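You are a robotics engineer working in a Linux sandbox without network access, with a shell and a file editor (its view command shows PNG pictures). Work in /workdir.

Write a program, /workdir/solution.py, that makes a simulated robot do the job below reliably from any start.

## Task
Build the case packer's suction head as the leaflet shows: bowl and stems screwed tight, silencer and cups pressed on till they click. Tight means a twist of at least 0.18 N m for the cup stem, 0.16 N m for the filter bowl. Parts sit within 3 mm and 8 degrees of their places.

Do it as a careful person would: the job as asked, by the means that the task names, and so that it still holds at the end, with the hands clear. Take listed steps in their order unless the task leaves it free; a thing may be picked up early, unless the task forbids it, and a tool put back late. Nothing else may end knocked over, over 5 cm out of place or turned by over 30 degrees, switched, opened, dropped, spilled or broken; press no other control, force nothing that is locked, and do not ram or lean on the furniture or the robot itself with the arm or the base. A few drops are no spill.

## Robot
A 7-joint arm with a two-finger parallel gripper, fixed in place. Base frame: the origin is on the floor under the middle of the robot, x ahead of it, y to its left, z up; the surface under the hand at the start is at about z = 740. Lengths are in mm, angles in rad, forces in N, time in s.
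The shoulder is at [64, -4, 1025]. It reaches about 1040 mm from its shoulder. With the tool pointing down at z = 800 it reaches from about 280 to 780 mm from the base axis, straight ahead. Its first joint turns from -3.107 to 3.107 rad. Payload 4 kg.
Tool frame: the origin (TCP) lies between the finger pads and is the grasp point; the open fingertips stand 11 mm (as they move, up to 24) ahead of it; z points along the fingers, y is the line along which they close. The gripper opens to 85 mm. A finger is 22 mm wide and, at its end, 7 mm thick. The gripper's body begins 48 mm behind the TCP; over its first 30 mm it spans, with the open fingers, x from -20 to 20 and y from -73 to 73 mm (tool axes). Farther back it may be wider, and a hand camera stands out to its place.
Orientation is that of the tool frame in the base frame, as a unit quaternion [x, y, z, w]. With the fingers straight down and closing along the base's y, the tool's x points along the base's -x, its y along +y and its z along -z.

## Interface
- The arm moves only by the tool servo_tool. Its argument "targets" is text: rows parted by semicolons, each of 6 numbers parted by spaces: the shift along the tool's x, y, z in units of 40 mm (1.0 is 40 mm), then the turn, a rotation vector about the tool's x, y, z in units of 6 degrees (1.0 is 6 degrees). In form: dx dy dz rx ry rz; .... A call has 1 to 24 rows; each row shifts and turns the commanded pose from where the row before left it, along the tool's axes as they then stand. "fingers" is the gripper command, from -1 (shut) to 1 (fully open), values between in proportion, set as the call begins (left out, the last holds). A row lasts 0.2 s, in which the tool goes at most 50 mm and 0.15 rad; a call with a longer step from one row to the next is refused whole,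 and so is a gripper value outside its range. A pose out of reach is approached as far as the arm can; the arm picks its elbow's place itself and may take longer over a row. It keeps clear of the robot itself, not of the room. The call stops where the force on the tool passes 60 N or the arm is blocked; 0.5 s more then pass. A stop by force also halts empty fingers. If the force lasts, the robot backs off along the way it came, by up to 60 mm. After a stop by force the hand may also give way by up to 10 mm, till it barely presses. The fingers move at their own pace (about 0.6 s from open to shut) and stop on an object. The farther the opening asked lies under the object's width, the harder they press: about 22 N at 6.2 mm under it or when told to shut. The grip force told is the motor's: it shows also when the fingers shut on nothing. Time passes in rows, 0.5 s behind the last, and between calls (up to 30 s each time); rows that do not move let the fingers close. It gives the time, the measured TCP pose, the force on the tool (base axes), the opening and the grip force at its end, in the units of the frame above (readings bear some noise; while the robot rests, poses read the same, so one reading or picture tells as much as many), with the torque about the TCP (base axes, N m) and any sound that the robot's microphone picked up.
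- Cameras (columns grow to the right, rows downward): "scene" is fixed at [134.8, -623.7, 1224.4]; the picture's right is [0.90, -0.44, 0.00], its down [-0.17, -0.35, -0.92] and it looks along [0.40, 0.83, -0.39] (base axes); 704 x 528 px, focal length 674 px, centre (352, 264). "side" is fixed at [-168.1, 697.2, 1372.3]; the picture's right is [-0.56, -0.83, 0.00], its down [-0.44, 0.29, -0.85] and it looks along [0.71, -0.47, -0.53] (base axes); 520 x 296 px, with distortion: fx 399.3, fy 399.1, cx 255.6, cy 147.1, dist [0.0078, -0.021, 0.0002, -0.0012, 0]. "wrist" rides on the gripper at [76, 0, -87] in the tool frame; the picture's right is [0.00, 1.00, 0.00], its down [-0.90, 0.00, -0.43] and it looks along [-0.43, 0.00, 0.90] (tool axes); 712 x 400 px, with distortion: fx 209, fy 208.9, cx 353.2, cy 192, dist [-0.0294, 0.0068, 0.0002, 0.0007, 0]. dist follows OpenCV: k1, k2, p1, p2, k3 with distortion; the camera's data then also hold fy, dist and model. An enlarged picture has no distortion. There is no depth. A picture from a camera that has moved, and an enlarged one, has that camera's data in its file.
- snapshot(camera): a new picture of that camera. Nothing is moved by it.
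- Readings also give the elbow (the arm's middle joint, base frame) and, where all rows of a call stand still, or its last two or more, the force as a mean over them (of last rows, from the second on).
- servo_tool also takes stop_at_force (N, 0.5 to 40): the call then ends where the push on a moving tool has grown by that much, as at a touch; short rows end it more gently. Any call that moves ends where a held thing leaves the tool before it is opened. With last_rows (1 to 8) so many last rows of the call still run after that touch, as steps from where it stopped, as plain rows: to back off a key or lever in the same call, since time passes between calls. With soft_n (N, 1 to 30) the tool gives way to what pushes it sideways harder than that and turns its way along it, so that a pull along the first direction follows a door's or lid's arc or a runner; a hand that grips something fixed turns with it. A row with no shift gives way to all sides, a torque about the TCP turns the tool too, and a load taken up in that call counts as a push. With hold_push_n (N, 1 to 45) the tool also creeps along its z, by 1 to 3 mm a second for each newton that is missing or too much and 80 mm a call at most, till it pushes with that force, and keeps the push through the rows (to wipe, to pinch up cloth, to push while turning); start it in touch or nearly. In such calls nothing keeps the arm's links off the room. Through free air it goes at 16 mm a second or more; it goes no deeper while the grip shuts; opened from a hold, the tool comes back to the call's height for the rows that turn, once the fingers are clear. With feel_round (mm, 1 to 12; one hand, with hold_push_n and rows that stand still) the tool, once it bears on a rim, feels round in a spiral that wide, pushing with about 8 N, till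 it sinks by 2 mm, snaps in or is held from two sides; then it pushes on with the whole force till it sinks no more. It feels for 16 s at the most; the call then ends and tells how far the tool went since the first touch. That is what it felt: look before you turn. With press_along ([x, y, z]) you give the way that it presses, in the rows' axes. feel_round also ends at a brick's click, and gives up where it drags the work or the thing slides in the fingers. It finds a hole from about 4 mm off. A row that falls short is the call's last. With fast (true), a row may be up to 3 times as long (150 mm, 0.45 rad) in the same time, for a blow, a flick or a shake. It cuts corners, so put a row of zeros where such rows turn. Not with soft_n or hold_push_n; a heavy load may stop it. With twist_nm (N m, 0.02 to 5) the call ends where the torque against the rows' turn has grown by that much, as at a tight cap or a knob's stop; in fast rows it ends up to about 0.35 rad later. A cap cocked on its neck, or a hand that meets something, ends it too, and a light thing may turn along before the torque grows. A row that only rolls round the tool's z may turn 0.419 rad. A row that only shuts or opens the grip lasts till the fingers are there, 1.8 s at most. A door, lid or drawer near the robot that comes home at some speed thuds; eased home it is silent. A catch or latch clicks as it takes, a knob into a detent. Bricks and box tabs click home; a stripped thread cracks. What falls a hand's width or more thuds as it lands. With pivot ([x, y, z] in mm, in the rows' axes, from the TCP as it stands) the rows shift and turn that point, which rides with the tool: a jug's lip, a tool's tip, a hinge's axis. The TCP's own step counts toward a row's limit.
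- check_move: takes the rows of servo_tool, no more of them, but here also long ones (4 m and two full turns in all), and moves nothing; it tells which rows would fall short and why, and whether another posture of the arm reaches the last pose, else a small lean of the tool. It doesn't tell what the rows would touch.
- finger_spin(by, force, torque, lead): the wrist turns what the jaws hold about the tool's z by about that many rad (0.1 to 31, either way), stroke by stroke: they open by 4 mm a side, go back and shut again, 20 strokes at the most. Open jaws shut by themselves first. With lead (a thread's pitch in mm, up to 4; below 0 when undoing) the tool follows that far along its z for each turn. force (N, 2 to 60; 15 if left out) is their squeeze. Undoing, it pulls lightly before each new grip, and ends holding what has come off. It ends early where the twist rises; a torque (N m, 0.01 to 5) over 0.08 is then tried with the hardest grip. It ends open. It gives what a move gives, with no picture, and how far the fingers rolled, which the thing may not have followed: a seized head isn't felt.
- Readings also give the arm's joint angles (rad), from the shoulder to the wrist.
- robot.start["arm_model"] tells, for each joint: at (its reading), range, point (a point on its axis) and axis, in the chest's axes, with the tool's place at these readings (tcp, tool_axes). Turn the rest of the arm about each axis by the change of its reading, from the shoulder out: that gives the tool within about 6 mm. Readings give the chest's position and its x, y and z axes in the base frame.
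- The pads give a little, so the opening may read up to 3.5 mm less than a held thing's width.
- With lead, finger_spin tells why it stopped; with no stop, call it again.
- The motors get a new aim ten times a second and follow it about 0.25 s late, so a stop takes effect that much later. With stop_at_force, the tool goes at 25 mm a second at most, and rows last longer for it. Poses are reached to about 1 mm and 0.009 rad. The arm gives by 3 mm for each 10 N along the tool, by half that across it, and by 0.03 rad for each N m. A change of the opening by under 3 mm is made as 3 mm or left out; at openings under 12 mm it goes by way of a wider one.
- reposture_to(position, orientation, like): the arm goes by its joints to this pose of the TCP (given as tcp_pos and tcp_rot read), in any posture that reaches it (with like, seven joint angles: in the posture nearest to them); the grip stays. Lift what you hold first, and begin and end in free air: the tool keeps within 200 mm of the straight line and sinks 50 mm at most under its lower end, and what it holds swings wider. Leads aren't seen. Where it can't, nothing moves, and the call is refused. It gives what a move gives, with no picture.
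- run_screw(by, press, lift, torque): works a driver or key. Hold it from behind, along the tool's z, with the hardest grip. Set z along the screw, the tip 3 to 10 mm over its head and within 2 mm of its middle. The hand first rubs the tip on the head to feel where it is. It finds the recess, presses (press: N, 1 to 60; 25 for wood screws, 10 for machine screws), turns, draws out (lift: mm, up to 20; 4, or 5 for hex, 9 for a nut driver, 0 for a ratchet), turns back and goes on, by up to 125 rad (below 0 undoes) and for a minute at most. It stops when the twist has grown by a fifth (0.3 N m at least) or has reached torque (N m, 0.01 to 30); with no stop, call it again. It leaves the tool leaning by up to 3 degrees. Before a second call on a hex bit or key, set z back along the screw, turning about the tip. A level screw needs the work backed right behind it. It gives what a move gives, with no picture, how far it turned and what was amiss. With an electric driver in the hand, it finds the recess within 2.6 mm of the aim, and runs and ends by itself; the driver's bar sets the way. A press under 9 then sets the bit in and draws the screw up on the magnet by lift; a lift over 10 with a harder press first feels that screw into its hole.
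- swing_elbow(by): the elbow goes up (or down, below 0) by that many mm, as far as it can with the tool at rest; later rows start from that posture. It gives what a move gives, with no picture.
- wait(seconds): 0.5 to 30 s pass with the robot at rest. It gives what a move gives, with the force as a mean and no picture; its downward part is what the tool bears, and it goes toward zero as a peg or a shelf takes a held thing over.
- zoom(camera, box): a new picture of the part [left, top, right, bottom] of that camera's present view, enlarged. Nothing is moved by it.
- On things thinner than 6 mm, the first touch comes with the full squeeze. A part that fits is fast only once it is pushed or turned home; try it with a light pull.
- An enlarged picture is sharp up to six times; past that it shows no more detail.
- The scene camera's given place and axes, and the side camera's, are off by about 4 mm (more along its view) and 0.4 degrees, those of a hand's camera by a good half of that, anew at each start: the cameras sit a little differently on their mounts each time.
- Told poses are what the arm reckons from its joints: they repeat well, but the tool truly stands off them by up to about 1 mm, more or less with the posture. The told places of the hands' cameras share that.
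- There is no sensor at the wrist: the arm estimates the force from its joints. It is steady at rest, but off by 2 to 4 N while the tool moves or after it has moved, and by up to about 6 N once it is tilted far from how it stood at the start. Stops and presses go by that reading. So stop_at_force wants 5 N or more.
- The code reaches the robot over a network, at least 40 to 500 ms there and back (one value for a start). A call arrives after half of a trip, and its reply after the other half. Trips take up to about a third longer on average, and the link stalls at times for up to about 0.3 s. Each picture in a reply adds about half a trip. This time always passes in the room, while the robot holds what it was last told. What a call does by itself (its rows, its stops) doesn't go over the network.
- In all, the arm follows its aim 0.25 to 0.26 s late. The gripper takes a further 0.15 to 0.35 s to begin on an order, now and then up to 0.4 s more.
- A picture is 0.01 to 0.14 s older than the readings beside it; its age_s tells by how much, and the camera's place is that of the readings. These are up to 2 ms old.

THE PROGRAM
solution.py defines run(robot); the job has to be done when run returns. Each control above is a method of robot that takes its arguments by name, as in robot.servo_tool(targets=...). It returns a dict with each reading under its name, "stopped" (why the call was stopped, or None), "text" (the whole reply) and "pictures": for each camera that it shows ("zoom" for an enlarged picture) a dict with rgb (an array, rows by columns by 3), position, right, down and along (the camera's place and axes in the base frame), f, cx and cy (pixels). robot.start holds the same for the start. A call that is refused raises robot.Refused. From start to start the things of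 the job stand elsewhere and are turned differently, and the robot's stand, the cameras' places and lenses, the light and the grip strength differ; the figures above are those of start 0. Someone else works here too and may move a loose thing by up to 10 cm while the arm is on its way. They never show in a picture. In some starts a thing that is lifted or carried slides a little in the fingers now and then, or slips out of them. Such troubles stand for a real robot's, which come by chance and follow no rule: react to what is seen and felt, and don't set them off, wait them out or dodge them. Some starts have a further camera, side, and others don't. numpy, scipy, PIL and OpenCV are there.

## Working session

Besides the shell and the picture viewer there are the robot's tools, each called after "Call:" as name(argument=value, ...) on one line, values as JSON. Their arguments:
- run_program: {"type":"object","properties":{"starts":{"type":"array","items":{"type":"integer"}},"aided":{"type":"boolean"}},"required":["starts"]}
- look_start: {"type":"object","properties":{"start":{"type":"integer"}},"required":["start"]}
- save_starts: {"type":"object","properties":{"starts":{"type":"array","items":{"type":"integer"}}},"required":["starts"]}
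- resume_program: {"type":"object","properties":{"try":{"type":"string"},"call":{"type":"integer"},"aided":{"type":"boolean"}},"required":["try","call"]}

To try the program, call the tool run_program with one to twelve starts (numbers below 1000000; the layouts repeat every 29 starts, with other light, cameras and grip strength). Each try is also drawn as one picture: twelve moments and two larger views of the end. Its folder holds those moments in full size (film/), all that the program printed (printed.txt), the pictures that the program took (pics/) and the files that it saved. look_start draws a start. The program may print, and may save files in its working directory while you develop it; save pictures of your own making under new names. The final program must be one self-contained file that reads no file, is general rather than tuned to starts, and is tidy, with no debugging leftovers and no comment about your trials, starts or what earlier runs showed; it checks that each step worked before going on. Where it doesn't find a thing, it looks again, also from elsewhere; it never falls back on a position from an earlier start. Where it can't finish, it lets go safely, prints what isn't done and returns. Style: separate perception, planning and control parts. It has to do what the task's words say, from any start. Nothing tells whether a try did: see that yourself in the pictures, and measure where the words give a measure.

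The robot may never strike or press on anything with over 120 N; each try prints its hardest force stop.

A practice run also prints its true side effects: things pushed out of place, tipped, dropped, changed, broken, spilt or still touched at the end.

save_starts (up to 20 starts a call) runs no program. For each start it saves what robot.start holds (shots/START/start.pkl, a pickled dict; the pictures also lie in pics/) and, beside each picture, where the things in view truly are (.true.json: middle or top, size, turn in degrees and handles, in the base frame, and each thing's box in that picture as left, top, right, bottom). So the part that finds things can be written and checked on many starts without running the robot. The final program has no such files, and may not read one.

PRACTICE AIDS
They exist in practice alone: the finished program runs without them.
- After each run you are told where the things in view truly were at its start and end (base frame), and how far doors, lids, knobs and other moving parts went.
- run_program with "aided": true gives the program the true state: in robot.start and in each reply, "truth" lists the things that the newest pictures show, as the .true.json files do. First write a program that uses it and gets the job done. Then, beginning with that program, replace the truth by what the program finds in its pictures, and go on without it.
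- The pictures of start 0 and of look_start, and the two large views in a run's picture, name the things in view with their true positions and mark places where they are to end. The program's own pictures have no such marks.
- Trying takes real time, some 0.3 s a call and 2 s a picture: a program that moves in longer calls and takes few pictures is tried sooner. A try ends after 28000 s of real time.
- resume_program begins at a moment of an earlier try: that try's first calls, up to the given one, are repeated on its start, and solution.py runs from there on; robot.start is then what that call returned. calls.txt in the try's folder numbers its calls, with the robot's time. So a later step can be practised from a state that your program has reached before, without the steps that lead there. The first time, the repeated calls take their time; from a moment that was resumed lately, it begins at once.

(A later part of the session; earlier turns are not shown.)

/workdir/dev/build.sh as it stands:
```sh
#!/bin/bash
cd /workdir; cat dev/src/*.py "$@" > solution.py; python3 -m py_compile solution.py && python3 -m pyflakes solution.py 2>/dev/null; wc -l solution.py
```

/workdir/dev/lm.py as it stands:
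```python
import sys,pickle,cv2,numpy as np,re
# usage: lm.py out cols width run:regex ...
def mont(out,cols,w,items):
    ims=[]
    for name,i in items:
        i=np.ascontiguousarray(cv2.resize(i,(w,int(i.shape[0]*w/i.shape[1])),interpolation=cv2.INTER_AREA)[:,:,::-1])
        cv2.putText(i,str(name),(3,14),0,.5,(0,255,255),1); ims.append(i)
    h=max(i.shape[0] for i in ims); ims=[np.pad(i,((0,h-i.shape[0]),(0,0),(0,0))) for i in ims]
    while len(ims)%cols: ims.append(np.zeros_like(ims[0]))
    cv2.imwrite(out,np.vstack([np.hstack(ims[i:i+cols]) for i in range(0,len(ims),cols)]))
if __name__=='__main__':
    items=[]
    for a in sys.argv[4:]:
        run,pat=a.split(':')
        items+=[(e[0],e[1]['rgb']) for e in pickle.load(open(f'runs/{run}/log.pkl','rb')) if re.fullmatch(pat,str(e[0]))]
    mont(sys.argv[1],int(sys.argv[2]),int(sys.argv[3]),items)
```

```bash
cd /workdir && cat dev/src/f_room.py dev/src/h_arm.py dev/dbg.py dev/sub.py dev/ol.py
```

```text
MAP_CELL = 4.0
MAP_X, MAP_Y = np.arange(160.0, 1160.0, MAP_CELL), np.arange(-920.0, 920.0, MAP_CELL)


def free_map(looks, z):
    """For cells at that height: 1 where a view sees the table through them, -1 where none does, 0 out of sight."""
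    cells = np.stack([*np.meshgrid(MAP_X, MAP_Y, indexing="ij"), np.full((len(MAP_X), len(MAP_Y)), z)], -1)
    free, seen = np.zeros(cells.shape[:2]), np.zeros(cells.shape[:2], bool)
    for view, colours in looks:
        pixels = view.project(cells)
        offset = cells - view.origin
        usable = in_sight(view, pixels, colours.hand) & (norm(offset[..., :2]) < -1.7 * offset[..., 2])
        free = np.maximum(free, usable * view.lookup(colours.table.astype(np.float32), pixels))
        seen |= usable
    return ((2 * free - 1) * seen).astype(np.float32)


def best_placement(image, template, yaws, allowed):
    """Where and how turned a template, a function of its own (x, y), matches a map best."""
    offsets = np.arange(-64, 65) * MAP_CELL
    grid = np.stack(np.meshgrid(offsets, offsets, indexing="ij"), -1)
    results = []
    for yaw in yaws:
        kernel = template(*np.moveaxis(grid @ rot_z(yaw)[:2, :2], -1, 0)).astype(np.float32)
        score = np.where(allowed, cv2.filter2D(image, -1, kernel, borderType=cv2.BORDER_CONSTANT), -np.inf)
        i, j = np.unravel_index(np.argmax(score), score.shape)
        results.append((score[i, j], yaw, np.array([MAP_X[i], MAP_Y[j]])))
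    return max(results, key=lambda result: result[0])


def weighed(inside, outside):
    return (outside / outside.sum() - inside / inside.sum()) / 2


def find_plate(looks):
    """The plate to a few mm, either way round, or None."""
    def template(x, y):
        beyond = np.maximum(np.abs(x) - PLATE_HALF[0], np.abs(y) - PLATE_HALF[1])
        return weighed((beyond < 0) & (beyond > -24), (beyond > 0) & (beyond < 24))

    within_reach = np.hypot(MAP_X[:, None], MAP_Y) < 850
    score, yaw, xy = best_placement(free_map(looks, PLATE_Z), template, np.radians(np.arange(0, 180, 3)), within_reach)
    return Plate(xy, yaw) if score > 0.6 else None


def find_leaflet(ground, plate):
    """The leaning board and its stand as boxes."""
    def template(x, y):
        beyond = np.maximum(-x, np.abs(y) - LEAFLET_HALF_WIDTH)
        return weighed((beyond < 0) & (x < 28), (beyond > 0) & (beyond < 28) & (x < 28))

    off_plate = np.hypot(MAP_X[:, None] - plate.xy[0], MAP_Y - plate.xy[1])
    score, yaw, xy = best_placement(ground, template, np.radians(np.arange(-50, 51, 1.5)),
                                    (off_plate > 100) & (off_plate < 450))
    if score < 0.5:
        return []
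    foot, lean = np.array([*xy, TABLE_Z]), rot_z(yaw) @ rot_y(LEAFLET_LEAN)
    half = np.array([30.0, LEAFLET_HALF_WIDTH + 4, LEAFLET_HEIGHT / np.cos(LEAFLET_LEAN) / 2])
    return [Box(foot + lean @ (half * (1, 0, 1) - (3, 0, 0)), lean, half),
            Box.level(xy + 110 * heading(yaw)[:2], yaw, (110, half[1]), TABLE_Z, TABLE_Z + 12),
            Box.level(xy + 150 * heading(yaw)[:2], yaw, (70, half[1]), TABLE_Z, TABLE_Z + 160)]


def find_clutter(ground, known):
    """Boxes round whatever else is large and stands on the table, and the table's outline."""
    top = cv2.morphologyEx((ground > 0.5).astype(np.uint8), cv2.MORPH_OPEN, np.ones((7, 7), np.uint8))
    _, labels, stats, _ = cv2.connectedComponentsWithStats(top)
    hull = cv2.convexHull(cv2.findNonZero((labels == 1 + np.argmax(stats[1:, 4])).astype(np.uint8)))
    taken = cv2.morphologyEx((ground < 0.5).astype(np.uint8), cv2.MORPH_CLOSE, np.ones((5, 5), np.uint8))
    over_table = cv2.dilate(cv2.fillConvexPoly(np.zeros_like(top), hull, 1), np.ones((19, 19), np.uint8))
    taken &= over_table & (ground != 0)
    cells = np.stack([*np.meshgrid(MAP_X, MAP_Y, indexing="ij"), np.full(ground.shape, TABLE_Z + 5)], -1)
    for box in known:
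        taken &= box.distance(cells) > 45
    bulk = cv2.morphologyEx(taken, cv2.MORPH_OPEN, np.ones((19, 19), np.uint8), borderValue=0)
    count, labels = cv2.connectedComponents(bulk)
    boxes = []
    for label in range(1, count):
        region = (cv2.dilate((labels == label).astype(np.uint8), np.ones((17, 17), np.uint8)) & taken) > 0
        xy, size, degrees = cv2.minAreaRect(cells[region][:, :2].astype(np.float32))
        boxes.append(Box.level(xy, np.radians(degrees), np.divide(size, 2) + 5, TABLE_Z, TABLE_Z + 100))
    return boxes, np.ascontiguousarray(cells[hull[:, 0, 1], hull[:, 0, 0], :2], np.float32)


def plate_outline(plate, view, fittings):
    """Points and tangents of the fittings and of the plate's edges that stand against the table."""
    pieces = [outline(fitting, view)[:2] for fitting in fittings]
    eye = rot_z(-plate.yaw) @ (view.origin - plate.point((0.0, 0.0)))
    for axis in (0, 1):
        for side in (-1, 1):
            if side * eye[axis] < PLATE_HALF[axis]:
                edge = np.full((70, 3), -0.6)
                edge[:, axis] = side * PLATE_HALF[axis]
                edge[:, 1 - axis] = np.linspace(-1, 1, 70) * (PLATE_HALF[1 - axis] - 4)
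                pieces.append((plate.point((0.0, 0.0)) + edge @ rot_z(plate.yaw).T,
                               np.tile(rot_z(plate.yaw)[:, 1 - axis], (70, 1))))
    return (np.vstack(column) for column in zip(*pieces))


def adjust_plate(views, plate, fittings, reaches, mount=None, covered=()):
    """Fits the plate to the edges in the views and, if a mount is given, the camera's mount too.

    Returns the plate, the mount and the share of the plate's outline that lies on edges.
    """
    edges = [Edges(view) for view in views]
    hidden = [view.hidden(covered, 2.5) for view in views]
    state = np.r_[np.zeros(3), np.zeros(6) if mount is None else mount]
    stiffness = np.r_[0.05, 0.05, 0.05, np.full(6, 0.1 if mount is not None else 1e3)]
    base = plate.point((0.0, 0.0))

    def placed(points, x):
        return base + np.array([x[0], x[1], 0.0]) + (points - base) @ rot_z(x[2] / 100).T

    def current(x):
        if mount is not None:
            for view in views:
                view.remount(x[3:])
        return Plate(plate.xy + x[:2], plate.yaw + x[2] / 100)

    def misses(x):
        current(x)
        return np.concatenate([dot(view.project(placed(points, x)) - targets, normals) * weights
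                               for view, points, targets, normals, weights in marks])

    for reach in reaches:
        now, marks = current(state), []
        bare = [f for f in now.fittings if f.kind in fittings and reach < 2.5]
        for view, finder, mask in zip(views, edges, hidden):
            points, tangents = plate_outline(now, view, bare)
            pixels, normals = image_normals(view, points, tangents)
            keep = in_sight(view, pixels, mask)
            if keep.sum() >= 20:
                scale = view.scale(points[keep].mean(0))
                offsets, strength = finder.nearest(pixels[keep], normals[keep], max(reach * scale, 1.5))
                unmoved = base + (points[keep] - now.point((0.0, 0.0))) @ rot_z(state[2] / 100)
                marks.append((view, unmoved, pixels[keep] + offsets[:, None] * normals[keep], normals[keep],
                              (0.01 + strength ** 2) / scale))
        if not marks:
            return plate, mount, 0.0
        state = least_squares(lambda x: np.r_[misses(x), stiffness * x], state, loss="soft_l1", f_scale=0.1).x
    weights = np.concatenate([mark[4] * mark[0].scale(base) for mark in marks])
    return current(state), state[3:], np.mean((weights > 0.16) & (np.abs(misses(state)) < 0.5 * weights))


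def collar_end_first(views, plate):
    """The plate turned so that its collar is where the views show one."""
    def match(candidate):
        collar = Part.standing(COLLAR, candidate.point(POST))
        return sum(fit_resting(view, collar, 2.0, view.hidden()).match for view in views)

    return max((plate, Plate(plate.xy, plate.yaw + np.pi)), key=match)


def site_offset(view, room, below, held):
    """How far a view shows the parts at a site to be from where they are thought to be."""
    last = below[-1]
    if last.kind in (STEM, STRAINER):
        stem = next(part for part in below if part.kind is STEM)
        fit = fit_resting(view, stem, 2.0, view.hidden([held] + below[below.index(stem) + 1:], 1.0))
        offset, match = fit.part.middle - stem.middle, fit.match
    else:
        plate, _, match = adjust_plate([view], room.plate, (STUD, COLLAR, PIN), (1.2, 0.8, 0.6),
                                       covered=[held] + room.mounted)
        site = rot_z(-room.plate.yaw) @ (last.foot - room.plate.point((0.0, 0.0)))
        offset = plate.point(site[:2]) - room.plate.point(site[:2])
    return offset if match > 0.5 and norm(offset) < 2.0 else STILL


# ======================================================================================
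# Control
# ======================================================================================


class Setback(Exception):
    """A step did not work out, but may be tried again."""


class Lost(Setback):
    """The part left the fingers."""


class OutOfReach(Setback):
    """The arm did not get to a pose."""


class Arm:
    """Moves the arm and the fingers and takes pictures."""

    ROW_SHIFT, ROW_TURN, ROWS_PER_CALL = 48.0, 0.146, 24

    def __init__(self, robot):
        self.robot = robot
        self.reply = robot.start
        self.mount = np.zeros(6)
        self.sounds = []
        self.holding = False
        wide = View(robot.start["pictures"]["wrist"], self.pose, self.opening)
        self.lens, self.picture_size = wide.K, wide.size
        self.camera_axes = self.pose.R.T @ wide.axes

    def call(self, tool, **arguments):
        try:
            reply = getattr(self.robot, tool)(**arguments)
        except self.robot.Refused as refusal:
            raise OutOfReach(str(refusal)) from refusal
        if "tcp_pos" in reply:
            self.reply = reply
        if reply.get("heard"):
            self.sounds.append(str(reply["heard"]))
        return reply

    @property
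    def R(self):
        return Rotation.from_quat(self.reply["tcp_rot"]).as_matrix()

    @property
    def pose(self):
        R = self.R
        yaw = np.arctan2(-R[0, 1], R[1, 1])
        return Pose(np.array(self.reply["tcp_pos"], float), yaw, np.arctan2(R[:, 2] @ heading(yaw), -R[2, 2]))

    @property
    def opening(self):
        return float(self.reply["grip_width"])

    def miss(self, pose):
        """How far the tool is from the pose, in mm and in rad."""
        return norm(pose.p - self.pose.p), Rotation.from_matrix(self.R.T @ pose.R).magnitude()

    def run_rows(self, rows, **options):
        """Runs rows of shifts (mm) and turns (rad); returns why it stopped early, if it did."""
        units = np.repeat([40.0, np.radians(6)], 3)
        for first in range(0, len(rows), self.ROWS_PER_CALL):
            text = "; ".join(" ".join(f"{value:.5f}" for value in row / units)
                             for row in rows[first:first + self.ROWS_PER_CALL])
            stopped = self.call("servo_tool", targets=text, **options)["stopped"]
            if stopped and "left the tool" in stopped and self.holding:
                self.holding = False
                raise Lost("the part left the fingers")
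            if stopped:
                return stopped
        return None

    def follow(self, poses, step=ROW_SHIFT, **options):
        p, R, rows = self.pose.p, self.R, []
        for pose in poses:
            shift, turn = pose.p - p, Rotation.from_matrix(R.T @ pose.R).as_rotvec()
            if norm(shift) > 0.5 or norm(turn) > 0.005 or pose is poses[-1]:
                count = int(max(norm(shift) / step, norm(turn) / self.ROW_TURN)) + 1
                rows += [np.r_[shift @ R @ rot(turn * i / count), turn] / count for i in range(count)]
                p, R = pose.p, pose.R
        return self.run_rows(rows, **options)

    def go(self, pose, tolerance=3.0, **options):
        """Goes straight to the pose and corrects what is left."""
        for _ in range(4):
            distance, angle = self.miss(pose)
            if distance < tolerance and angle < 0.006 + 0.005 * tolerance and not options:
                return
            self.follow([pose], **options)
            options = {}
        if self.miss(pose)[0] > tolerance + 1.5 or self.miss(pose)[1] > 0.04:
            raise OutOfReach("the arm did not get to a pose")

    def travel(self, route, tolerance=3.0, **options):
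        stopped = self.follow(route, **options)
        if self.miss(route[-1])[0] > 20 or self.miss(route[-1])[1] > 0.15:
            raise OutOfReach(stopped or "the arm did not get to a pose")
        self.go(route[-1], tolerance)

    def feel_to(self, pose, force=6.0, step=1.6):
        """Creeps to the pose; tells whether it touched something on the way."""
        return self.follow([pose], step, stop_at_force=force) is not None

    def grip(self, opening):
        self.run_rows([np.zeros(6)], fingers=finger_command(opening))

    def release(self, opening):
        self.holding = False
        self.grip(opening)

    def press(self, force, seconds, **options):
        """Pushes along the fingers with that force."""
        self.run_rows([np.zeros(6)] * round(seconds / 0.2), hold_push_n=force, **options)

    def spin(self, by, pitch, torque):
        """Screws in; returns how far the fingers rolled and whether the twist stopped them."""
        self.holding = False
        reply = self.call("finger_spin", by=by, force=20, torque=torque, lead=pitch)
        return reply, "rose to the torque" in reply["text"]

    def untwist(self):
        """Puts the elbow back up where the wrist's joints have wound toward their limits."""
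        pose, joints = self.pose, np.array(self.reply["joint angles"])
        wanted = joints_for(pose)
        if wanted is not None and np.abs(joints - wanted).max() > 0.5:
            self.call("reposture_to", position=pose.p.tolist(), like=np.clip(wanted, -3.0, 3.0).tolist(),
                      orientation=Rotation.from_matrix(pose.R).as_quat().tolist())

    def wait(self, seconds):
        self.call("wait", seconds=seconds)

    def look(self):
        picture = self.call("snapshot", camera="wrist")["pictures"]["wrist"]
        return View(picture, self.pose, self.opening, self.mount)

    def look_at(self, points):
        """An enlarged view that takes in the points."""
        pose = self.pose
        local = ((points - pose.p) @ pose.R - CAMERA_IN_TOOL) @ self.camera_axes
        pixels = local[:, :2] / np.maximum(local[:, 2:], 10.0) * self.lens[0, 0] + self.lens[:2, 2]
        low, high = np.clip(pixels.min(0), 0, self.picture_size), np.clip(pixels.max(0), 0, self.picture_size)
        half = self.picture_size / 2 * np.clip(((high - low + 8) / self.picture_size).max(), 1 / 6, 0.98)
        centre = np.clip((low + high) / 2, half, self.picture_size - half)
        box = [int(round(value)) for value in (*(centre - half), *(centre + half))]
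        picture = self.call("zoom", camera="wrist", box=box)["pictures"]["zoom"]
        return View(picture, self.pose, self.opening, self.mount)


def finger_command(opening):
    return float(np.clip(2 * opening / WIDE_OPEN - 1, -1, 1))



# ---------------- development only ----------------
import pickle, time, traceback
_L=open('log.txt','w'); _PICS=[]; _T0=time.time(); _N=[0]
np.set_printoptions(precision=2,suppress=True,linewidth=200)
def note(*a): print(*a,file=_L); _L.flush()
def _brief(r):
    t=r['text'].split('\n')
    s=' | '.join(l[:150] for l in t if not l.startswith(('elbow','chest','joints allow','tcp_rot','mean','picture','truth')))
    for x,y in (('contact_force','F'),('wrist_torque','T'),('tcp_pos: ',''),('grip_width','w'),('grasp_force','g'),('clock: ',''),('joint angles','q')): s=s.replace(x,y)
    return s
_call=Arm.call
def _logged(self,tool,**k):
    import inspect
    who='<'.join(f.function for f in inspect.stack(0)[1:7] if f.function not in('run_rows','follow','_w','work_through','run','mount','_v'))
    _N[0]+=1
    try: r=_call(self,tool,**k)
    except Setback as e: note(_N[0],tool,who,'REFUSED',e); raise
    a={x:(round(y,2) if isinstance(y,float) else y) for x,y in k.items() if x not in('targets','camera','like','orientation','position')}
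    if 'targets' in k: a['n']=k['targets'].count(';')+1
    if tool in('zoom','snapshot'):
        pic=dict(next(iter(r['pictures'].values()))); pic['rgb']=cv2.imencode('.png',pic['rgb'])[1]
        _PICS.append(dict(name=who,pic=pic,p=self.pose.p,R=self.R,w=self.opening,mount=self.mount.copy(),truth=r.get('truth'),fits=[],n=_N[0]))
        note(_N[0],tool,who,'pic',len(_PICS)-1,r.get('heard') or '')
    else: note(_N[0],tool[:5],who,a,_brief(r))
    return r
Arm.call=_logged
_fit=fit_part
def fit_part(view,part,freedoms,hidden):
    f=_fit(view,part,freedoms,hidden)
    d=f.part.middle-part.middle
    note('   fit',part.kind.name,len(freedoms),'at',f.part.middle,'d_tool',view.pose.R.T@d,'turn %.1f match %.2f seen %.2f'%(np.degrees(np.arccos(np.clip(f.part.axis@part.axis,-1,1))),f.match,f.seen))
    _PICS[-1]['fits'].append((part.kind.name,len(freedoms),part.middle,part.axis,f.part.middle,f.part.axis,f.match))
    return f
def _wrap(owner,name,show):
    g=getattr(owner,name) if owner else globals()[name]
    def _w(*a,**k):
        t=time.time(); r=g(*a,**k); note('  ',name,show(r,*a),'(%.1fs)'%(time.time()-t)); return r
    setattr(owner,name,_w) if owner else globals().__setitem__(name,_w)
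_pt=lambda p:'%s %s %s'%(p.kind.name.split()[-1],p.middle.round(),'up' if p.upright else 'yaw%.0f'%np.degrees(p.yaw) if p.lies else 'INV')
_wrap(None,'adjust_plate',lambda r,*a:(r[0].xy,round(np.degrees(r[0].yaw),2),r[1] if len(a[0])>1 else '',round(r[2],2)))
_wrap(None,'site_offset',lambda r,*a:r)
_wrap(Job,'update_parts',lambda r,s,*a:'; '.join(map(_pt,s.room.loose)))
_wrap(Job,'choose',lambda k,*a:'%s roll %.0f tilt %.0f lean %.0f end %d slack %d'%(_pt(k.part),np.degrees(roll_of(k.grasp)),np.degrees(k.tilt),np.degrees(k.lean),k.endwise,k.slack))
_wrap(Job,'insert',lambda r,s,*a:'foot %.1f'%s.foot_height())
_wrap(Job,'work_through',lambda r,s,st:'DONE %s %s t=%.0f real=%.0f'%(st.kind.name,st.site,s.arm.reply['clock'],time.time()-_T0))
_print=print
def print(*a,**k):
    if 'file' not in k: note('## call',_N[0],*a); a=('[%d]'%_N[0],)+a
    _print(*a,**k)
def run(robot):
    job=Job(robot)
    try: (globals().get('experiment') or Job.run)(job)
    except Exception: print(traceback.format_exc()[-900:])
    finally:
        pickle.dump(_PICS,open('pics.pkl','wb'))
        if job.room: pickle.dump(dict(plate=(job.room.plate.xy,job.room.plate.yaw),mount=job.arm.mount,furniture=[(b.middle,b.R,b.half) for b in job.room.furniture],table=job.room.table),open('room.pkl','wb'))
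        _print('real %.0f s, cpu %.0f s'%(time.time()-_T0,time.process_time()))
import glob
def path(f): return glob.glob(f'/workdir/dev/src/{f}*.py')[0]
def sub(f,a,b):
    f=path(f); s=open(f).read(); assert a in s,(f,a); open(f,'w').write(s.replace(a,b))
def between(f,a,b,new):
    f=path(f); s=open(f).read(); i=s.index(a); j=s.index(b,i) if b else len(s); open(f,'w').write(s[:i]+new+s[j:])
# offline loader: exec the program's sections
import sys,pickle,glob,json,re,time; sys.path.insert(0,'/workdir/dev')
for _f in sorted(glob.glob('/workdir/dev/src/*.py')): exec(compile(open(_f).read(),_f,'exec'))
from lm import mont
np.set_printoptions(precision=2,suppress=True,linewidth=170)
def pose_of(p,R):
    yaw=np.arctan2(-R[0,1],R[1,1]); z=R[:,2]; return Pose(np.array(p,float),yaw,np.arctan2(z@heading(yaw),-z[2]))
def views(run,pat='.*',mount=np.zeros(6)):
    out=[]
    for e in pickle.load(open(glob.glob(f'/workdir/runs/{run}*/log.pkl')[0],'rb')):
        if re.fullmatch(pat,str(e[0])):
            v=View(e[1],pose_of(e[2],e[3]),e[4],mount); v.name=e[0]; out.append(v)
    return out
def edge(im,mask,c=(255,255,0)):
    im=im.copy(); m=mask.astype('u1'); im[cv2.dilate(m,np.ones((3,3)))>m]=c; return im
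def dots(im,uv,c=(255,255,0),r=.8):
    for u in np.reshape(uv,(-1,2)):
        if abs(u).max()<3000: cv2.circle(im,tuple((u*16).astype(int).tolist()),int(r*16),c,-1,cv2.LINE_AA,4)
    return im
```

```bash
cd /workdir && cat dev/src/g_plan.py
```

```text
# ======================================================================================
# Planning
# ======================================================================================


@dataclass(frozen=True)
class Handling:
    """How a kind of part is gripped."""
    width: float        # the opening that the fingers read on it
    height: float       # where on the standing part the pads bear
    overlap: float      # how far the fingertips reach past that place
    lying_height: float  # the same on the lying part
    squeeze: float = 0.0  # the opening to ask for


HANDLING = {
    ELEMENT: Handling(23.4, 29.0, 9.0, 20.0),
    BOWL: Handling(45.2, 25.0, 11.0, 24.0),
    SILENCER: Handling(18.0, 25.0, 9.0, 20.0),
    RING: Handling(23.5, 6.0, 4.5, 4.0),
    STEM: Handling(25.6, 14.0, 8.5, 15.0),
    STRAINER: Handling(12.0, 15.5, 5.0, 10.0),
    CUP: Handling(38.0, 33.0, 9.0, 27.0, squeeze=36.0),
}
TIP_CLEARANCE = 1.5
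MOVE = 4.0      # the cost of setting a part down and taking it anew
LEAN_RANGE = np.radians([-62, 42])
MAX_ROLL = 1.75


@lru_cache(maxsize=None)
def hand_points(opening):
    return np.vstack([box.surface(6.0 if box.half[0] < 12 else 10.0) for box in finger_boxes(opening)]
                     + [box.surface(17.0) for box in BODY_BOXES])


def wrist_of(pose):
    return pose.p - WRIST_TO_TCP * pose.R[:, 2] - SHOULDER


def easy_yaw(point):
    """The yaw that leaves the last joint in the middle of its range: the camera on the far side."""
    return np.pi + np.arctan2(point[1] - SHOULDER[1], point[0] - SHOULDER[0])


def roll_of(pose):
    return wrap(pose.yaw - easy_yaw(SHOULDER + wrist_of(pose)))


def joints_for(pose):
    """The joint angles with the elbow straight up, or None out of the arm's range."""
    wrist = wrist_of(pose)
    cosine = (wrist @ wrist - UPPER_ARM ** 2 - FOREARM ** 2) / (2 * UPPER_ARM * FOREARM)
    if abs(cosine) > 1:
        return None
    base, elbow = np.arctan2(wrist[1], wrist[0]), np.arccos(cosine)
    shoulder = (np.arctan2(norm(wrist[:2]), wrist[2])
                - np.arctan2(FOREARM * np.sin(elbow), UPPER_ARM + FOREARM * cosine))
    hand = (rot_z(base) @ rot_y(shoulder + elbow)).T @ pose.R @ rot_z(np.pi)
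    swivel, bend = -np.arctan2(hand[1, 2], hand[0, 2]), np.arccos(np.clip(hand[2, 2], -1, 1))
    roll = -np.arctan2(hand[2, 1], -hand[2, 0])
    if abs(swivel) > np.pi / 2:
        swivel, bend, roll = wrap(swivel + np.pi), -bend, wrap(roll + np.pi)
    return np.array([base, shoulder, 0.0, elbow, swivel, bend, roll])


def reachable(pose):
    joints = joints_for(pose)
    return (WRIST_RANGE[0] < norm(wrist_of(pose)) < WRIST_RANGE[1] and abs(roll_of(pose)) < MAX_ROLL
            and abs(joints[5]) < WRIST_BEND_LIMIT and abs(joints[6]) < 2.6)


def strain(pose):
    """A cost that grows as the arm nears being stretched or folded."""
    distance = norm(wrist_of(pose))
    return float(ramp(distance, WRIST_RANGE[1] - 35, WRIST_RANGE[1]) + ramp(-distance, -WRIST_RANGE[0] - 25, -WRIST_RANGE[0]))


class Room:
    """What the robot knows of the table and the things on it."""

    def __init__(self, plate, furniture, table):
        self.plate, self.furniture, self.table = plate, furniture, table
        self.loose, self.mounted = [], []

    @property
    def fixed(self):
        return self.plate.boxes + self.plate.fittings + self.furniture + self.mounted

    def on_table(self, point, margin):
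        return cv2.pointPolygonTest(self.table, (float(point[0]), float(point[1])), True) > margin

    def level_under(self, part):
        return PLATE_Z if part.bottom > PLATE_Z - 10 else TABLE_Z

    def gap(self, points, without=(), enough=25.0):
        """The least distance from the points to anything but the table, at most `enough`."""
        points = points[np.argsort(points[:, 2])]
        low, high = points.min(0), points.max(0)
        for thing in self.fixed + self.loose:
            extent = (np.abs(thing.R) @ thing.half if isinstance(thing, Box)
                      else np.abs(thing.axis) * thing.kind.length / 2 + thing.kind.radius)
            reach = extent + max(enough, 0.0)
            if (thing.middle + reach > low).all() and (thing.middle - reach < high).all() and thing not in without:
                near = points[:np.searchsorted(points[:, 2], thing.middle[2] + reach[2]) + 1]
                enough = min(enough, thing.distance(near).min())
        return enough

    def hand_gap(self, pose, opening, held=None, without=(), enough=25.0):
        """The room left round the hand and what it holds (given in the tool's frame)."""
        points = hand_points(round(opening))
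        behind_pads = points[points[:, 2] < fingertip(opening) - 30]
        enough = min(enough, pose.p[2] + (behind_pads @ pose.R[2]).min() - TABLE_Z)
        if held is not None:
            points = np.vstack([points, held.circles(held.kind.profile, 12).reshape(-1, 3)])
        return self.gap(pose.p + points @ pose.R.T, without, enough)


@dataclass
class Pick:
    """A way to take a part. `lean` is what the tool's tilt must be to set it down as wanted."""
    part: Part
    yaw: float
    tilt: float
    lean: float
    endwise: bool = False
    slack: float = 16.0

    @property
    def width(self):
        return self.part.kind.length if self.endwise else HANDLING[self.part.kind].width

    @property
    def opening(self):
        return min((self.part.kind.length if self.endwise else 2 * self.part.kind.radius) + self.slack, WIDE_OPEN)

    @property
    def ready_to_mount(self):
        return self.part.upright and self.tilt == 0.0

    @cached_property
    def grasp(self):
        """The pose at which the pads cover the place to hold while their low corner stays clear."""
        part, how = self.part, HANDLING[self.part.kind]
        sin, cos = abs(np.sin(self.tilt)), np.cos(self.tilt)
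        if part.lies:
            height, overlap = part.kind.length / 2 if self.endwise else how.lying_height, 7.0
        else:
            height, overlap = how.height if part.upright else part.kind.length / 2, how.overlap
        spare = part.at(height)[2] - part.bottom - TIP_CLEARANCE
        share = min(1.0, spare / (overlap * cos + PAD_HALF * sin))
        overlap, inset = share * overlap, share * PAD_HALF
        if part.lies and self.lean != self.tilt:
            height = max(height, overlap * sin + (2 * PAD_HALF - inset) * cos + 2.0)
        x, _, z = Pose(STILL, self.yaw, self.tilt).R.T
        return Pose(part.at(height) - (fingertip(self.width) - overlap) * z
                    + np.sign(self.tilt) * (inset - PAD_HALF) * x, self.yaw, self.tilt)

    @cached_property
    def standoff(self):
        """The pose from which the camera sees the whole part beyond the fingertips."""
        grasp = self.grasp
        held = self.part.into(grasp)
        nearest = held.circles(held.kind.profile, 12)[..., 2].min()
        return grasp.backed(fingertip(self.opening) - nearest + 16.0)


def pick_options(part):
    """All ways to take the part, each with a cost for the moves that it leaves to be done."""
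    tilts = np.radians([0, 12, -12, 24, -24, 32, -36, 40, -45, -54, -61])
    options = []
    if part.lies:
        for way in [part] + ([replace(part, axis=-part.axis)] if part.kind.reversible else []):
            for sign, yaw in ((1, way.yaw), (-1, way.yaw + np.pi)):
                for tilt in tilts:
                    lean = tilt + sign * (np.pi / 2 - np.arcsin(way.axis[2]))
                    options.append((MOVE + abs(tilt) + abs(lean) ** 2 - 1.2, Pick(way, yaw, tilt, lean)))
                    for skew in (0.0, 0.35, -0.35):
                        cost = 2 * MOVE + abs(tilt) + 5 * abs(skew)
                        options.append((cost, Pick(way, yaw + skew, tilt, tilt)))
                        if part.kind is not CUP:
                            options.append((cost + 1, Pick(way, yaw + np.pi / 2 + skew, tilt, tilt, endwise=True)))
    else:
        for yaw in easy_yaw(part.middle) + np.radians(np.arange(-105, 106, 15)):
            for tilt in tilts:
                if part.upright:
                    options.append((0.0 if tilt == 0 else MOVE + abs(tilt), Pick(part, yaw, tilt, tilt)))
                else:
                    lean = tilt - np.sign(tilt) * (np.pi / 2 + lying_rise(part.kind))
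                    options.append((3 * MOVE + abs(tilt), Pick(part, yaw, tilt, tilt)))
                    options += [(2 * MOVE, Pick(part, yaw, tilt, lean))] if tilt else []
    return [(cost, pick) for cost, pick in options if LEAN_RANGE[0] < pick.lean < LEAN_RANGE[1]]


def lying_rise(kind):
    return np.arcsin(Part.lying(kind, (0.0, 0.0), 0.0, 0.0).axis[2])


def cheapest(options, price):
    """The option with the least sum of its own cost and its price, which is never below zero."""
    best, best_total = None, np.inf
    for cost, option in sorted(options, key=lambda entry: entry[0]):
        if cost >= best_total:
            break
        total = cost + price(option)
        if total < best_total:
            best, best_total = option, total
    return best, best_total


def crowding(gap, ample, least):
    """The price of passing things this closely."""
    return np.inf if gap < least else 7.0 * (max(ample - gap, 0.0) / ample) ** 2


def plan_pick(room, part, shunned=(), dearest=np.inf):
    """The best way to take the part, and its cost; shunned are poses that the arm failed to reach."""
    def price(pick):
        grasp, standoff = pick.grasp, pick.standoff
        gap = 9.0
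        for pose, opening in ((grasp, pick.opening), (standoff, pick.opening), (grasp.backed(15.0), pick.opening),
                              (grasp.shifted(25 * UP), pick.width)):
            gap = room.hand_gap(pose, opening, without=[part] + support, enough=gap)
            if gap < 0.5:
                break
        return crowding(gap, 9.0, 0.5)

    support = [room.plate.slab] if room.level_under(part) == PLATE_Z else []
    options = []
    for cost, pick in pick_options(part):
        if cost < dearest and reachable(pick.grasp) and reachable(pick.standoff) and not is_among(pick.grasp, shunned):
            cost += 0.3 * abs(roll_of(pick.grasp)) + strain(pick.grasp)
            options += [(cost, pick), (cost + 0.8, replace(pick, slack=8.0))]
    return cheapest(options, price)


def is_among(pose, others):
    return any(abs(wrap(pose.yaw - other.yaw)) < 0.2 and abs(pose.tilt - other.tilt) < 0.1
               and norm((pose.p - other.p)[:2]) < 70 for other in others)


def plan_set_down(room, held, width, lean, start, shunned=()):
    """The pose that rests the held part on a free spot where it is easy to take again."""
    def price(pose):
        gap = 20.0
        for step, opening in ((pose, width + 14), (pose.shifted(35 * UP), width), (pose.backed(50.0), width + 14)):
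            gap = room.hand_gap(step, opening, enough=gap)
        resting = held.out_of(pose)
        if gap < 4.0 or resting.upright:
            return crowding(gap, 20.0, 4.0)
        moves_left = 1 if resting.lies else 2
        return crowding(gap, 20.0, 4.0) + plan_pick(room, resting, shunned, (moves_left + 0.9) * MOVE)[1] - moves_left * MOVE

    options = []
    for radius in np.arange(380.0, 700.0, 35.0):
        for azimuth in np.radians(np.arange(-54, 55, 4.5)):
            spot = radius * heading(azimuth) + (TABLE_Z + 15) * UP
            free = room.gap(np.array([spot, spot + 25 * UP]), enough=110.0)
            if free < 45 or not room.on_table(spot, 90):
                continue
            for roll in (0.0, 0.55, -0.55, 1.1, -1.1, 1.6, -1.6):
                pose = Pose(spot, easy_yaw(spot) + roll, lean)
                resting = held.out_of(pose)
                pose = pose.shifted(np.r_[(spot - resting.middle)[:2], TABLE_Z - resting.bottom])
                if all(map(reachable, (pose, pose.shifted(60 * UP), pose.backed(50.0)))) and not is_among(pose, shunned):
                    way = norm(spot - start.p) + norm(spot[:2] - room.plate.xy)
                    options.append((way / 400 + (110 - free) / 25 + 0.6 * abs(roll) + 2 * strain(pose), pose))
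    return cheapest(options, price)[0]


def plan_mount(room, seated, held, opening, without):
    """The pose, straight from above, that puts the held part where it is to sit."""
    def price(pose):
        return crowding(room.hand_gap(pose, opening, without=without + [room.plate.slab], enough=10.0), 10.0, -3.0)

    options = []
    for roll in np.radians(np.arange(-90, 91, 15)):
        pose = Pose(seated.foot, easy_yaw(seated.foot) + roll)
        pose = pose.shifted(seated.foot - held.out_of(pose).foot)
        if reachable(pose) and reachable(pose.shifted(60 * UP)):
            options.append((0.5 * abs(roll), pose))
    return cheapest(options, price)[0]


def sweep(start, goal):
    """Poses a row apart that swing the wrist round the arm's base from start to goal."""
    def polar(pose):
        wrist = wrist_of(pose)
        return np.array([norm(wrist[:2]), np.arctan2(wrist[1], wrist[0]), pose.p[2], roll_of(pose), pose.tilt])

    def pose_at(share):
        radius, azimuth, z, roll, tilt = first + share * (last - first)
        pose = Pose(SHOULDER + radius * heading(azimuth), np.pi + azimuth + roll, tilt)
        return pose.shifted(WRIST_TO_TCP * pose.R[:, 2]).at_height(z)

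    first, last = polar(start), polar(goal)
    rough = [pose_at(share) for share in np.linspace(0, 1, 9)]
    count = 8 * max(max(norm(b.p - a.p) / 45, np.hypot(b.yaw - a.yaw, b.tilt - a.tilt) / 0.135)
                    for a, b in zip(rough, rough[1:]))
    return [pose_at(share) for share in np.linspace(0, 1, int(count) + 2)[1:]]


def plan_route(room, start, goal, opening, held=None):
    """Up, across and down to the goal, no higher than it takes to pass over everything."""
    best_gap, best = -np.inf, None
    lowest = max(start.p[2], goal.p[2])
    for z in [lowest] + [z for z in np.arange(800.0, 1020.0, 30.0) if z > lowest + 10]:
        ends = [pose if pose.p[2] > 960 and z == lowest else within_reach(pose.at_height(z)) for pose in (start, goal)]
        routes = [sweep(*ends)]
        if z > 900:
            middle = routes[0][len(routes[0]) // 2]
            drawn_in = within_reach(middle, 420.0)
            routes.append(sweep(ends[0], drawn_in) + sweep(drawn_in, ends[1]))
        for across_way in routes:
            gap = 22.0
            if norm((goal.p - start.p)[:2]) > 12 or abs(wrap(goal.yaw - start.yaw)) + abs(goal.tilt - start.tilt) > 0.1:
                for pose in across_way[:-1] or across_way:
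                    gap = room.hand_gap(pose, opening, held, enough=gap)
                    if held is not None:
                        gap = min(gap, held.out_of(pose).bottom - TABLE_Z)
                    if gap <= best_gap:
                        break
            if gap > best_gap:
                best_gap, best = gap, [ends[0]] + across_way + [goal]
            if best_gap >= 22.0:
                return best
    return best


def within_reach(pose, limit=WRIST_RANGE[1] + 3):
    """The pose, moved toward or away from the arm's base if the wrist would be out of range."""
    wrist = wrist_of(pose)
    low, high = (np.sqrt(max(distance ** 2 - wrist[2] ** 2, 0.0)) for distance in (WRIST_RANGE[0] - 6, limit))
    radius = norm(wrist[:2])
    return pose.shifted((np.clip(radius, low, high) / radius - 1) * wrist * (1, 1, 0))


def camera_at(position, yaw, tilt=0.0):
    """The tool pose that puts the camera there."""
    pose = Pose(np.asarray(position, float), yaw, tilt)
    return pose.shifted(-pose.R @ CAMERA_IN_TOOL)


def survey_poses(start, staggered=False):
    """Two arcs of views over the table, beginning on the side where the hand is."""
    side = 1.0 if start.p[1] > 0 else -1.0
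    arcs = (((430.0, -8, (62, 31, 0, -31, -62)), (725.0, -27, (-50, -30, -10, 10, 30, 50))) if not staggered else
            ((330.0, -4, (48, 16, -16, -48)), (600.0, -10, (-60, -40, -20, 0, 20, 40, 60)),
             (760.0, -32, (40, 20, 0, -20, -40))))
    spots = [(radius * heading(side * np.radians(azimuth)) + 1090 * UP, np.radians(tilt))
             for radius, tilt, azimuths in arcs for azimuth in azimuths]
    return [within_reach(camera_at(spot, easy_yaw(spot), tilt)) for spot, tilt in spots]


def calibration_poses(plate):
    """Views of the plate from two heights and all round, the camera always over the plate."""
    poses = []
    for roll, height in ((-90, 235), (-45, 160), (0, 235), (45, 160), (90, 235)):
        yaw = easy_yaw(plate.point((0.0, 0.0))) + np.radians(roll)
        behind = -0.45 * PLATE_HALF * heading(yaw - plate.yaw)[:2]
        poses.append(within_reach(camera_at(plate.point(behind, height), yaw)))
    return poses


def plan_looks(room, point):
    """Poses for wide views of a place from two sides."""
    poses = []
    for roll in (0.55, -0.55):
        options = []
        for height in (270.0, 320.0):
            for tilt in np.radians([-10, -22, -34]):
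                for back in (0.0, 70.0, 140.0):
                    yaw = easy_yaw(point) + roll
                    spot = np.array([*point[:2], TABLE_Z + height]) + (back - 30) * heading(yaw)
                    pose = camera_at(spot, yaw, tilt)
                    if reachable(pose):
                        options.append((height / 100 + abs(tilt + back / 300 + 0.15) * 3 + back / 70, pose))
        best = cheapest(options, lambda pose: crowding(room.hand_gap(pose, WIDE_OPEN), 25.0, 15.0))[0]
        poses += [best] if best else []
    return poses


def end_for_end(part):
    """The part at rest in the same place, the other way round."""
    if part.lies:
        return Part.lying(part.kind, part.middle, part.yaw + np.pi, part.bottom)
    return replace(part, axis=-part.axis)


def settled(part):
    """How a part that is let go on the table will rest."""
    if part.lies:
        return Part.lying(part.kind, part.middle, part.yaw, TABLE_Z)
    return Part(part.kind, np.r_[part.middle[:2], TABLE_Z + part.kind.length / 2], UP if part.upright else -UP)


def centred(held, endwise):
    """The part, in the tool's frame, after the closing pads have centred and squared it."""
    axis = np.array([0.0, np.sign(held.axis[1]), 0.0]) if endwise else unit(held.axis * (1, 0, 1))
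    return Part(held.kind, held.middle * (1, 0, 1), axis)


def squared_up(held, lean):
    """The lean nearest to the given one at which the held part would rest as it is let go."""
    pose = Pose(STILL, 0.0, lean)
    now = held.out_of(pose)
    if abs(now.axis[1]) > 0.7:
        return lean
    wanted = settled(now).axis
    return float(np.clip(lean + wrap(np.arctan2(wanted[2], wanted[0]) - np.arctan2(now.axis[2], now.axis[0])),
                         *LEAN_RANGE))


def adapted(room, pick, seen):
    """The pick for the part as a close look shows it, or None if it has to be planned anew."""
    if seen.axis @ pick.part.axis < 0.9:
        return None
    pick = replace(pick, part=seen, yaw=pick.yaw + (wrap(seen.yaw - pick.part.yaw) if seen.lies else 0.0))
    support = [room.plate.slab] if room.level_under(seen) == PLATE_Z else []
    return pick if room.hand_gap(pick.grasp, pick.opening, without=support) >= 0.5 else None
```

```bash
cd /workdir && cat dev/src/i_job.py
```

```text
# ======================================================================================
# The job
# ======================================================================================


@dataclass(frozen=True)
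class Step:
    """One part to be mounted. Heights are those of its foot over the plate."""
    kind: Kind
    site: tuple
    entry: float        # where it first can meet what takes it
    rest: float         # where it comes to rest by itself
    seat: float         # where it ends
    pitch: float = 0.0  # of its thread
    clicks: bool = False


STEPS = ([Step(ELEMENT, POST, 20.0, 0.0, 0.0),
          Step(BOWL, POST, 8.0, 6.5, 0.5, pitch=2.0),
          Step(SILENCER, NIPPLE, 20.0, 6.0, 5.0, clicks=True)]
         + [Step(RING, stud, 18.0, 0.0, 0.0) for stud in STUDS]
         + [Step(STEM, stud, 18.0, 14.3, 8.0, pitch=1.5) for stud in STUDS]
         + [Step(STRAINER, stud, 58.0, 49.5, 49.5) for stud in STUDS]
         + [Step(CUP, stud, 58.0, 45.7, 44.5, clicks=True) for stud in STUDS])
TIGHTENING_TORQUE = 0.3
GOOD_MATCH = 0.55


def extent(part, margin):
    """Points that bound the part with a margin."""
    kind = part.kind
    return part.circles([(-margin / 2, kind.radius + margin), (kind.length + margin / 2, kind.radius + margin)],
                        8).reshape(-1, 3)


class Job:
    def __init__(self, robot):
        self.arm = Arm(robot)
        self.room = None
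        self.held = None
        self.shunned = []
        self.done = []

    # ---- getting to know the table ---------------------------------------------------

    def survey(self):
        """Finds the plate, the furniture and the parts, and calibrates the camera on the plate."""
        looks, plate = [], None
        for staggered in (False, True):
            for pose in survey_poses(self.arm.pose, staggered):
                self.arm.follow(sweep(self.arm.pose, pose), fingers=1.0)
                view = self.arm.look()
                looks.append((view, Colours(view)))
            plate = find_plate(looks)
            if plate:
                break
        else:
            raise Setback("the plate was not found")
        ground = free_map(looks, TABLE_Z)
        leaflet = find_leaflet(ground, plate)
        clutter, table = find_clutter(ground, plate.boxes + leaflet)
        self.room = Room(plate, leaflet + clutter, table)
        self.calibrate()
        for view, _ in looks:
            view.remount(self.arm.mount)
        self.update_parts(looks)

    def calibrate(self):
        views = []
        for pose in calibration_poses(self.room.plate):
            self.travel(pose, tolerance=10.0)
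            views.append(self.arm.look_at(self.room.plate.slab.corners(14.0)))
        plate, mount, _ = adjust_plate(views, self.room.plate, (), (9, 6, 3, 1.5), self.arm.mount)
        plate = collar_end_first(views, plate)
        plate, mount, match = adjust_plate(views, plate, (STUD, COLLAR, PIN), (1.2, 0.8, 0.6), mount)
        if match < 0.5:
            raise Setback("the plate's edges were not made out")
        self.room.plate, self.arm.mount = plate, mount

    def update_parts(self, looks):
        """Replaces what is known of the loose parts wherever these views show the table."""
        room, per_view = self.room, []
        for view, colours in looks:
            hidden = colours.hand | view.hidden(room.fixed, 3.5)
            per_view.append((view, hidden, [s for s in detect(view, colours, hidden) if room.on_table(s.part.middle, 10)]))
        found = merge_sightings(per_view)
        kept = [part for part in room.loose
                if not any(shows(view, hidden, part) for view, hidden, _ in per_view)
                and all(norm(part.middle - new.middle) > 20 for new in found)]
        room.loose = found + kept

    def look_from(self, poses):
        looks = []
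        for pose in poses:
            self.travel(pose, tolerance=10.0, opening=WIDE_OPEN)
            view = self.arm.look()
            looks.append((view, Colours(view)))
        self.update_parts(looks)

    def look_around(self, point):
        self.look_from(plan_looks(self.room, point))

    def choose(self, kind):
        """The easiest part of that kind and the way to take it; searches the table if there is none."""
        wanted = kind.count - sum(step.kind is kind for step in self.done)
        for staggered in (False, True, None):
            parts = [part for part in self.room.loose if part.kind is kind]
            for candidates in (parts[:wanted], parts[wanted:]):
                plans = [plan_pick(self.room, part, self.shunned) for part in candidates]
                plans = [(cost + norm(pick.part.middle - self.arm.pose.p) / 1000, pick) for pick, cost in plans if pick]
                if plans:
                    return min(plans, key=lambda plan: plan[0])[1]
            if staggered is not None:
                self.look_from(survey_poses(self.arm.pose, staggered))
        raise Setback(f"no {kind.name} was found within reach")

    # ---- moving parts about ----------------------------------------------------------

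    def travel(self, goal, tolerance=3.0, opening=None):
        options = {} if opening is None else {"fingers": finger_command(opening)}
        for last_try in (False, True):
            route = plan_route(self.room, self.arm.pose, goal, max(opening or 0.0, self.arm.opening), self.held)
            try:
                return self.arm.travel(route, tolerance, **options)
            except OutOfReach:
                if last_try:
                    self.shunned.append(goal)
                    raise
                self.arm.go(within_reach(self.arm.pose.at_height(max(self.arm.pose.p[2], 940.0)), 660.0), 15.0)
                self.arm.untwist()

    def inspect(self, part, span):
        """A close look at a resting part; returns it as seen, or None if it is not there."""
        view = self.arm.look_at(extent(part, span + 4))
        hidden = view.hidden(self.room.plate.boxes[:1] * (part.bottom < PLATE_Z - 10) + self.room.mounted, 1.5)
        fit = fit_resting(view, part, span, hidden)
        if not part.kind.reversible:
            other = fit_resting(view, end_for_end(fit.part), 4.0, hidden)
            fit = other if other.match > fit.match + 0.1 else fit
        return fit.part if fit.match > GOOD_MATCH and fit.seen > 0.4 else None

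    def fetch(self, kind):
        """Ends with a part of that kind upright in the hand, taken straight from above."""
        for _ in range(12):
            pick = self.choose(kind)
            self.travel(pick.standoff, opening=pick.opening)
            seen = self.inspect(pick.part, 7.0)
            self.room.loose = [part for part in self.room.loose if norm(part.middle - pick.part.middle) > 1]
            if seen is None:
                self.look_around(pick.part.middle)
                continue
            pick = adapted(self.room, pick, seen)
            if pick is None:
                self.room.loose.insert(0, seen)
                continue
            self.take(pick)
            if pick.ready_to_mount and self.held_well():
                return
            self.set_down(pick.lean)
        raise Setback(f"no {kind.name} could be taken")

    def take(self, pick):
        """Grips the part, lifts it and measures how it sits in the fingers."""
        arm, grasp = self.arm, pick.grasp
        way_in = (grasp.p - arm.pose.p) @ grasp.R[:, 2]
        arm.go(grasp.backed(way_in), 0.7)
        if arm.feel_to(grasp, force=8.0, step=5.0) and arm.miss(grasp)[0] > 2.5:
            arm.go(pick.standoff)
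            raise Setback("the fingers met something")
        arm.go(grasp, 0.7)
        arm.grip(HANDLING[pick.part.kind].squeeze)
        held = pick.part.into(arm.pose)
        if not pick.width - 4.5 < arm.opening < pick.width + 3.0:
            arm.release(pick.opening)
            arm.go(pick.standoff)
            raise Setback(f"the fingers did not close on the {pick.part.kind.name}")
        self.held, arm.holding = centred(held, pick.endwise), True
        arm.follow([within_reach(grasp.shifted(35 * UP))])
        self.measure_held(arm.look_at(extent(self.held.out_of(arm.pose), 7.0)))

    def measure_held(self, view):
        """Updates how the part sits in the fingers."""
        fit = fit_held(view, self.held.out_of(view.pose))
        if fit.match < GOOD_MATCH:
            raise Setback(f"the {self.held.kind.name} was not seen in the fingers")
        self.held = fit.part.into(view.pose)

    def held_well(self):
        return self.held.axis[2] < -np.cos(0.06) and abs(self.held.middle[0]) < 5.0

    def set_down(self, lean):
        """Rests the held part on a free spot of the table and lets go."""
        arm, room = self.arm, self.room
        lean = squared_up(self.held, lean)
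        pose = plan_set_down(room, self.held, arm.opening, lean, arm.pose, self.shunned)
        if pose is None:
            raise Setback("there is no free spot on the table")
        self.travel(pose.shifted(22 * UP))
        arm.follow([pose.shifted(5 * UP)], 10.0, stop_at_force=8.0)
        arm.feel_to(pose.shifted(-2.5 * UP), step=1.0)
        self.let_go()

    def let_go(self):
        """Opens the fingers on a part that rests and draws them clear of it."""
        arm = self.arm
        part, self.held = self.held.out_of(arm.pose), None
        self.room.loose.insert(0, settled(part))
        arm.release(max(arm.opening, 2 * part.kind.radius) + 12)
        held = part.into(arm.pose)
        arm.follow([arm.pose.backed(fingertip(arm.opening) - extent(held, 0.0)[:, 2].min() + 12)], 25.0)

    # ---- mounting --------------------------------------------------------------------

    def mount(self, step):
        """Takes a part to its place and makes it fast."""
        self.fetch(step.kind)
        pose = self.align(step)
        self.insert(step, pose)
        if step.pitch:
            self.screw(step)
        elif step.clicks:
            self.click(step)
        self.confirm(step)

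    def seated(self, step):
        return Part.standing(step.kind, self.room.plate.point(step.site, step.seat))

    def underneath(self, step):
        """The fittings and mounted parts at the step's site."""
        site = self.room.plate.point(step.site)
        return [part for part in self.room.plate.fittings + self.room.mounted if norm((part.foot - site)[:2]) < 5]

    def align(self, step):
        """Holds the part over its place, measures both and returns the tool's pose for the seated part."""
        arm, room, seated, below = self.arm, self.room, self.seated(step), self.underneath(step)
        pose = plan_mount(room, seated, self.held, arm.opening + 10, below)
        if pose is None:
            raise Setback("the place is out of reach")
        top = max(part.at(part.kind.length)[2] for part in below)
        self.travel(pose.shifted((top + 2.0 * step.kind.radius + 16 - seated.foot[2]) * UP), 1.5)
        held = self.held.out_of(arm.pose)
        view = arm.look_at(np.vstack([extent(held, 5.0)] + [extent(part, 14.0) for part in below]))
        self.measure_held(view)
        if not self.held_well():
            raise Setback(f"the {step.kind.name} has slid in the fingers")
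        target = seated.foot + site_offset(view, room, below, self.held.out_of(view.pose))
        return pose.shifted(target - self.held.out_of(pose).foot)

    def foot_height(self):
        return self.held.out_of(self.arm.pose).foot[2] - PLATE_Z

    def insert(self, step, pose):
        """Lowers the held part until it rests where it should."""
        arm = self.arm

        def at(height):
            return pose.shifted((height - step.seat) * UP)

        def is_in():
            return self.foot_height() < step.rest + max(1.5, (step.entry - step.rest) * 0.3)

        top = max(part.at(part.kind.length)[2] for part in self.underneath(step)) - PLATE_Z
        arm.go(at(top + 4), 0.35)
        arm.feel_to(at(step.rest - 2.0))
        if not is_in():
            arm.press(8.0, 1.0, feel_round=3.0)
            if not is_in():
                arm.feel_to(arm.pose.at_height(at(step.rest - 2.0).p[2]))
        if not is_in():
            arm.follow([at(top + 10)], 8.0)
            raise Setback(f"the {step.kind.name} did not go on")

    def screw(self, step):
        """Turns the part until it is down and the twist has risen to the torque."""
        arm = self.arm
        self.held = None
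        for _ in range(5):
            reply, tight = arm.spin(31.0, step.pitch, TIGHTENING_TORQUE)
            if tight:
                return
        raise Setback(f"the {step.kind.name} did not come tight")

    def click(self, step):
        """Presses the part on until it clicks."""
        arm = self.arm
        for force in (12.0, 24.0, 34.0):
            arm.press(force, 1.6, soft_n=2.0)
            if "snap" in " ".join(arm.sounds):
                return
        raise Setback(f"the {step.kind.name} did not click")

    def confirm(self, step):
        """Lets go, draws back and looks whether the part sits at its place."""
        arm, seated = self.arm, self.seated(step)
        self.held = None
        arm.release(2 * step.kind.radius + 9)
        arm.follow([arm.pose.at_height(seated.at(step.kind.length)[2] + 42)], 25.0)
        view = arm.look_at(extent(seated, 8.0))
        fit = fit_standing(view, seated, view.hidden(margin=1.5))
        if fit.match < GOOD_MATCH or norm(fit.part.middle - seated.middle) > 2.5:
            raise Setback(f"the {step.kind.name} is not at its place")
        self.room.mounted.append(seated)

    # ---- the whole job ---------------------------------------------------------------

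    def recover(self):
        """After a setback: puts down what is held and looks again where it happened."""
        arm = self.arm
        place = arm.pose.p
        if arm.holding:
            self.set_down(0.0)
        else:
            self.held = None
            arm.wait(1.5)
            self.look_around(place)

    def work_through(self, step):
        for tries_left in range(7, -1, -1):
            self.arm.sounds.clear()
            try:
                return self.mount(step)
            except Setback as setback:
                print(f"{step.kind.name}: {setback}")
                if not tries_left:
                    raise
            try:
                self.recover()
            except Setback as setback:
                print(f"{step.kind.name}: {setback}")

    def run(self):
        try:
            self.survey()
            for step in STEPS:
                self.work_through(step)
                self.done.append(step)
        except Setback as setback:
            print(f"Stopped: {setback}.")
        self.withdraw()
        undone = [step.kind.name for step in STEPS[len(self.done):]]
        print("Not mounted: " + ", ".join(undone) + "." if undone else "The suction head is built.")

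    def withdraw(self):
        try:
            if self.arm.holding:
                self.set_down(0.0)
            self.arm.follow([within_reach(self.arm.pose.at_height(1000.0), 600.0)])
        except Setback as setback:
            print(f"While withdrawing: {setback}.")


def run(robot):
    Job(robot).run()
```

```bash
cd /workdir && dev/build.sh dev/dbg.py
```

```text
1906 solution.py
```

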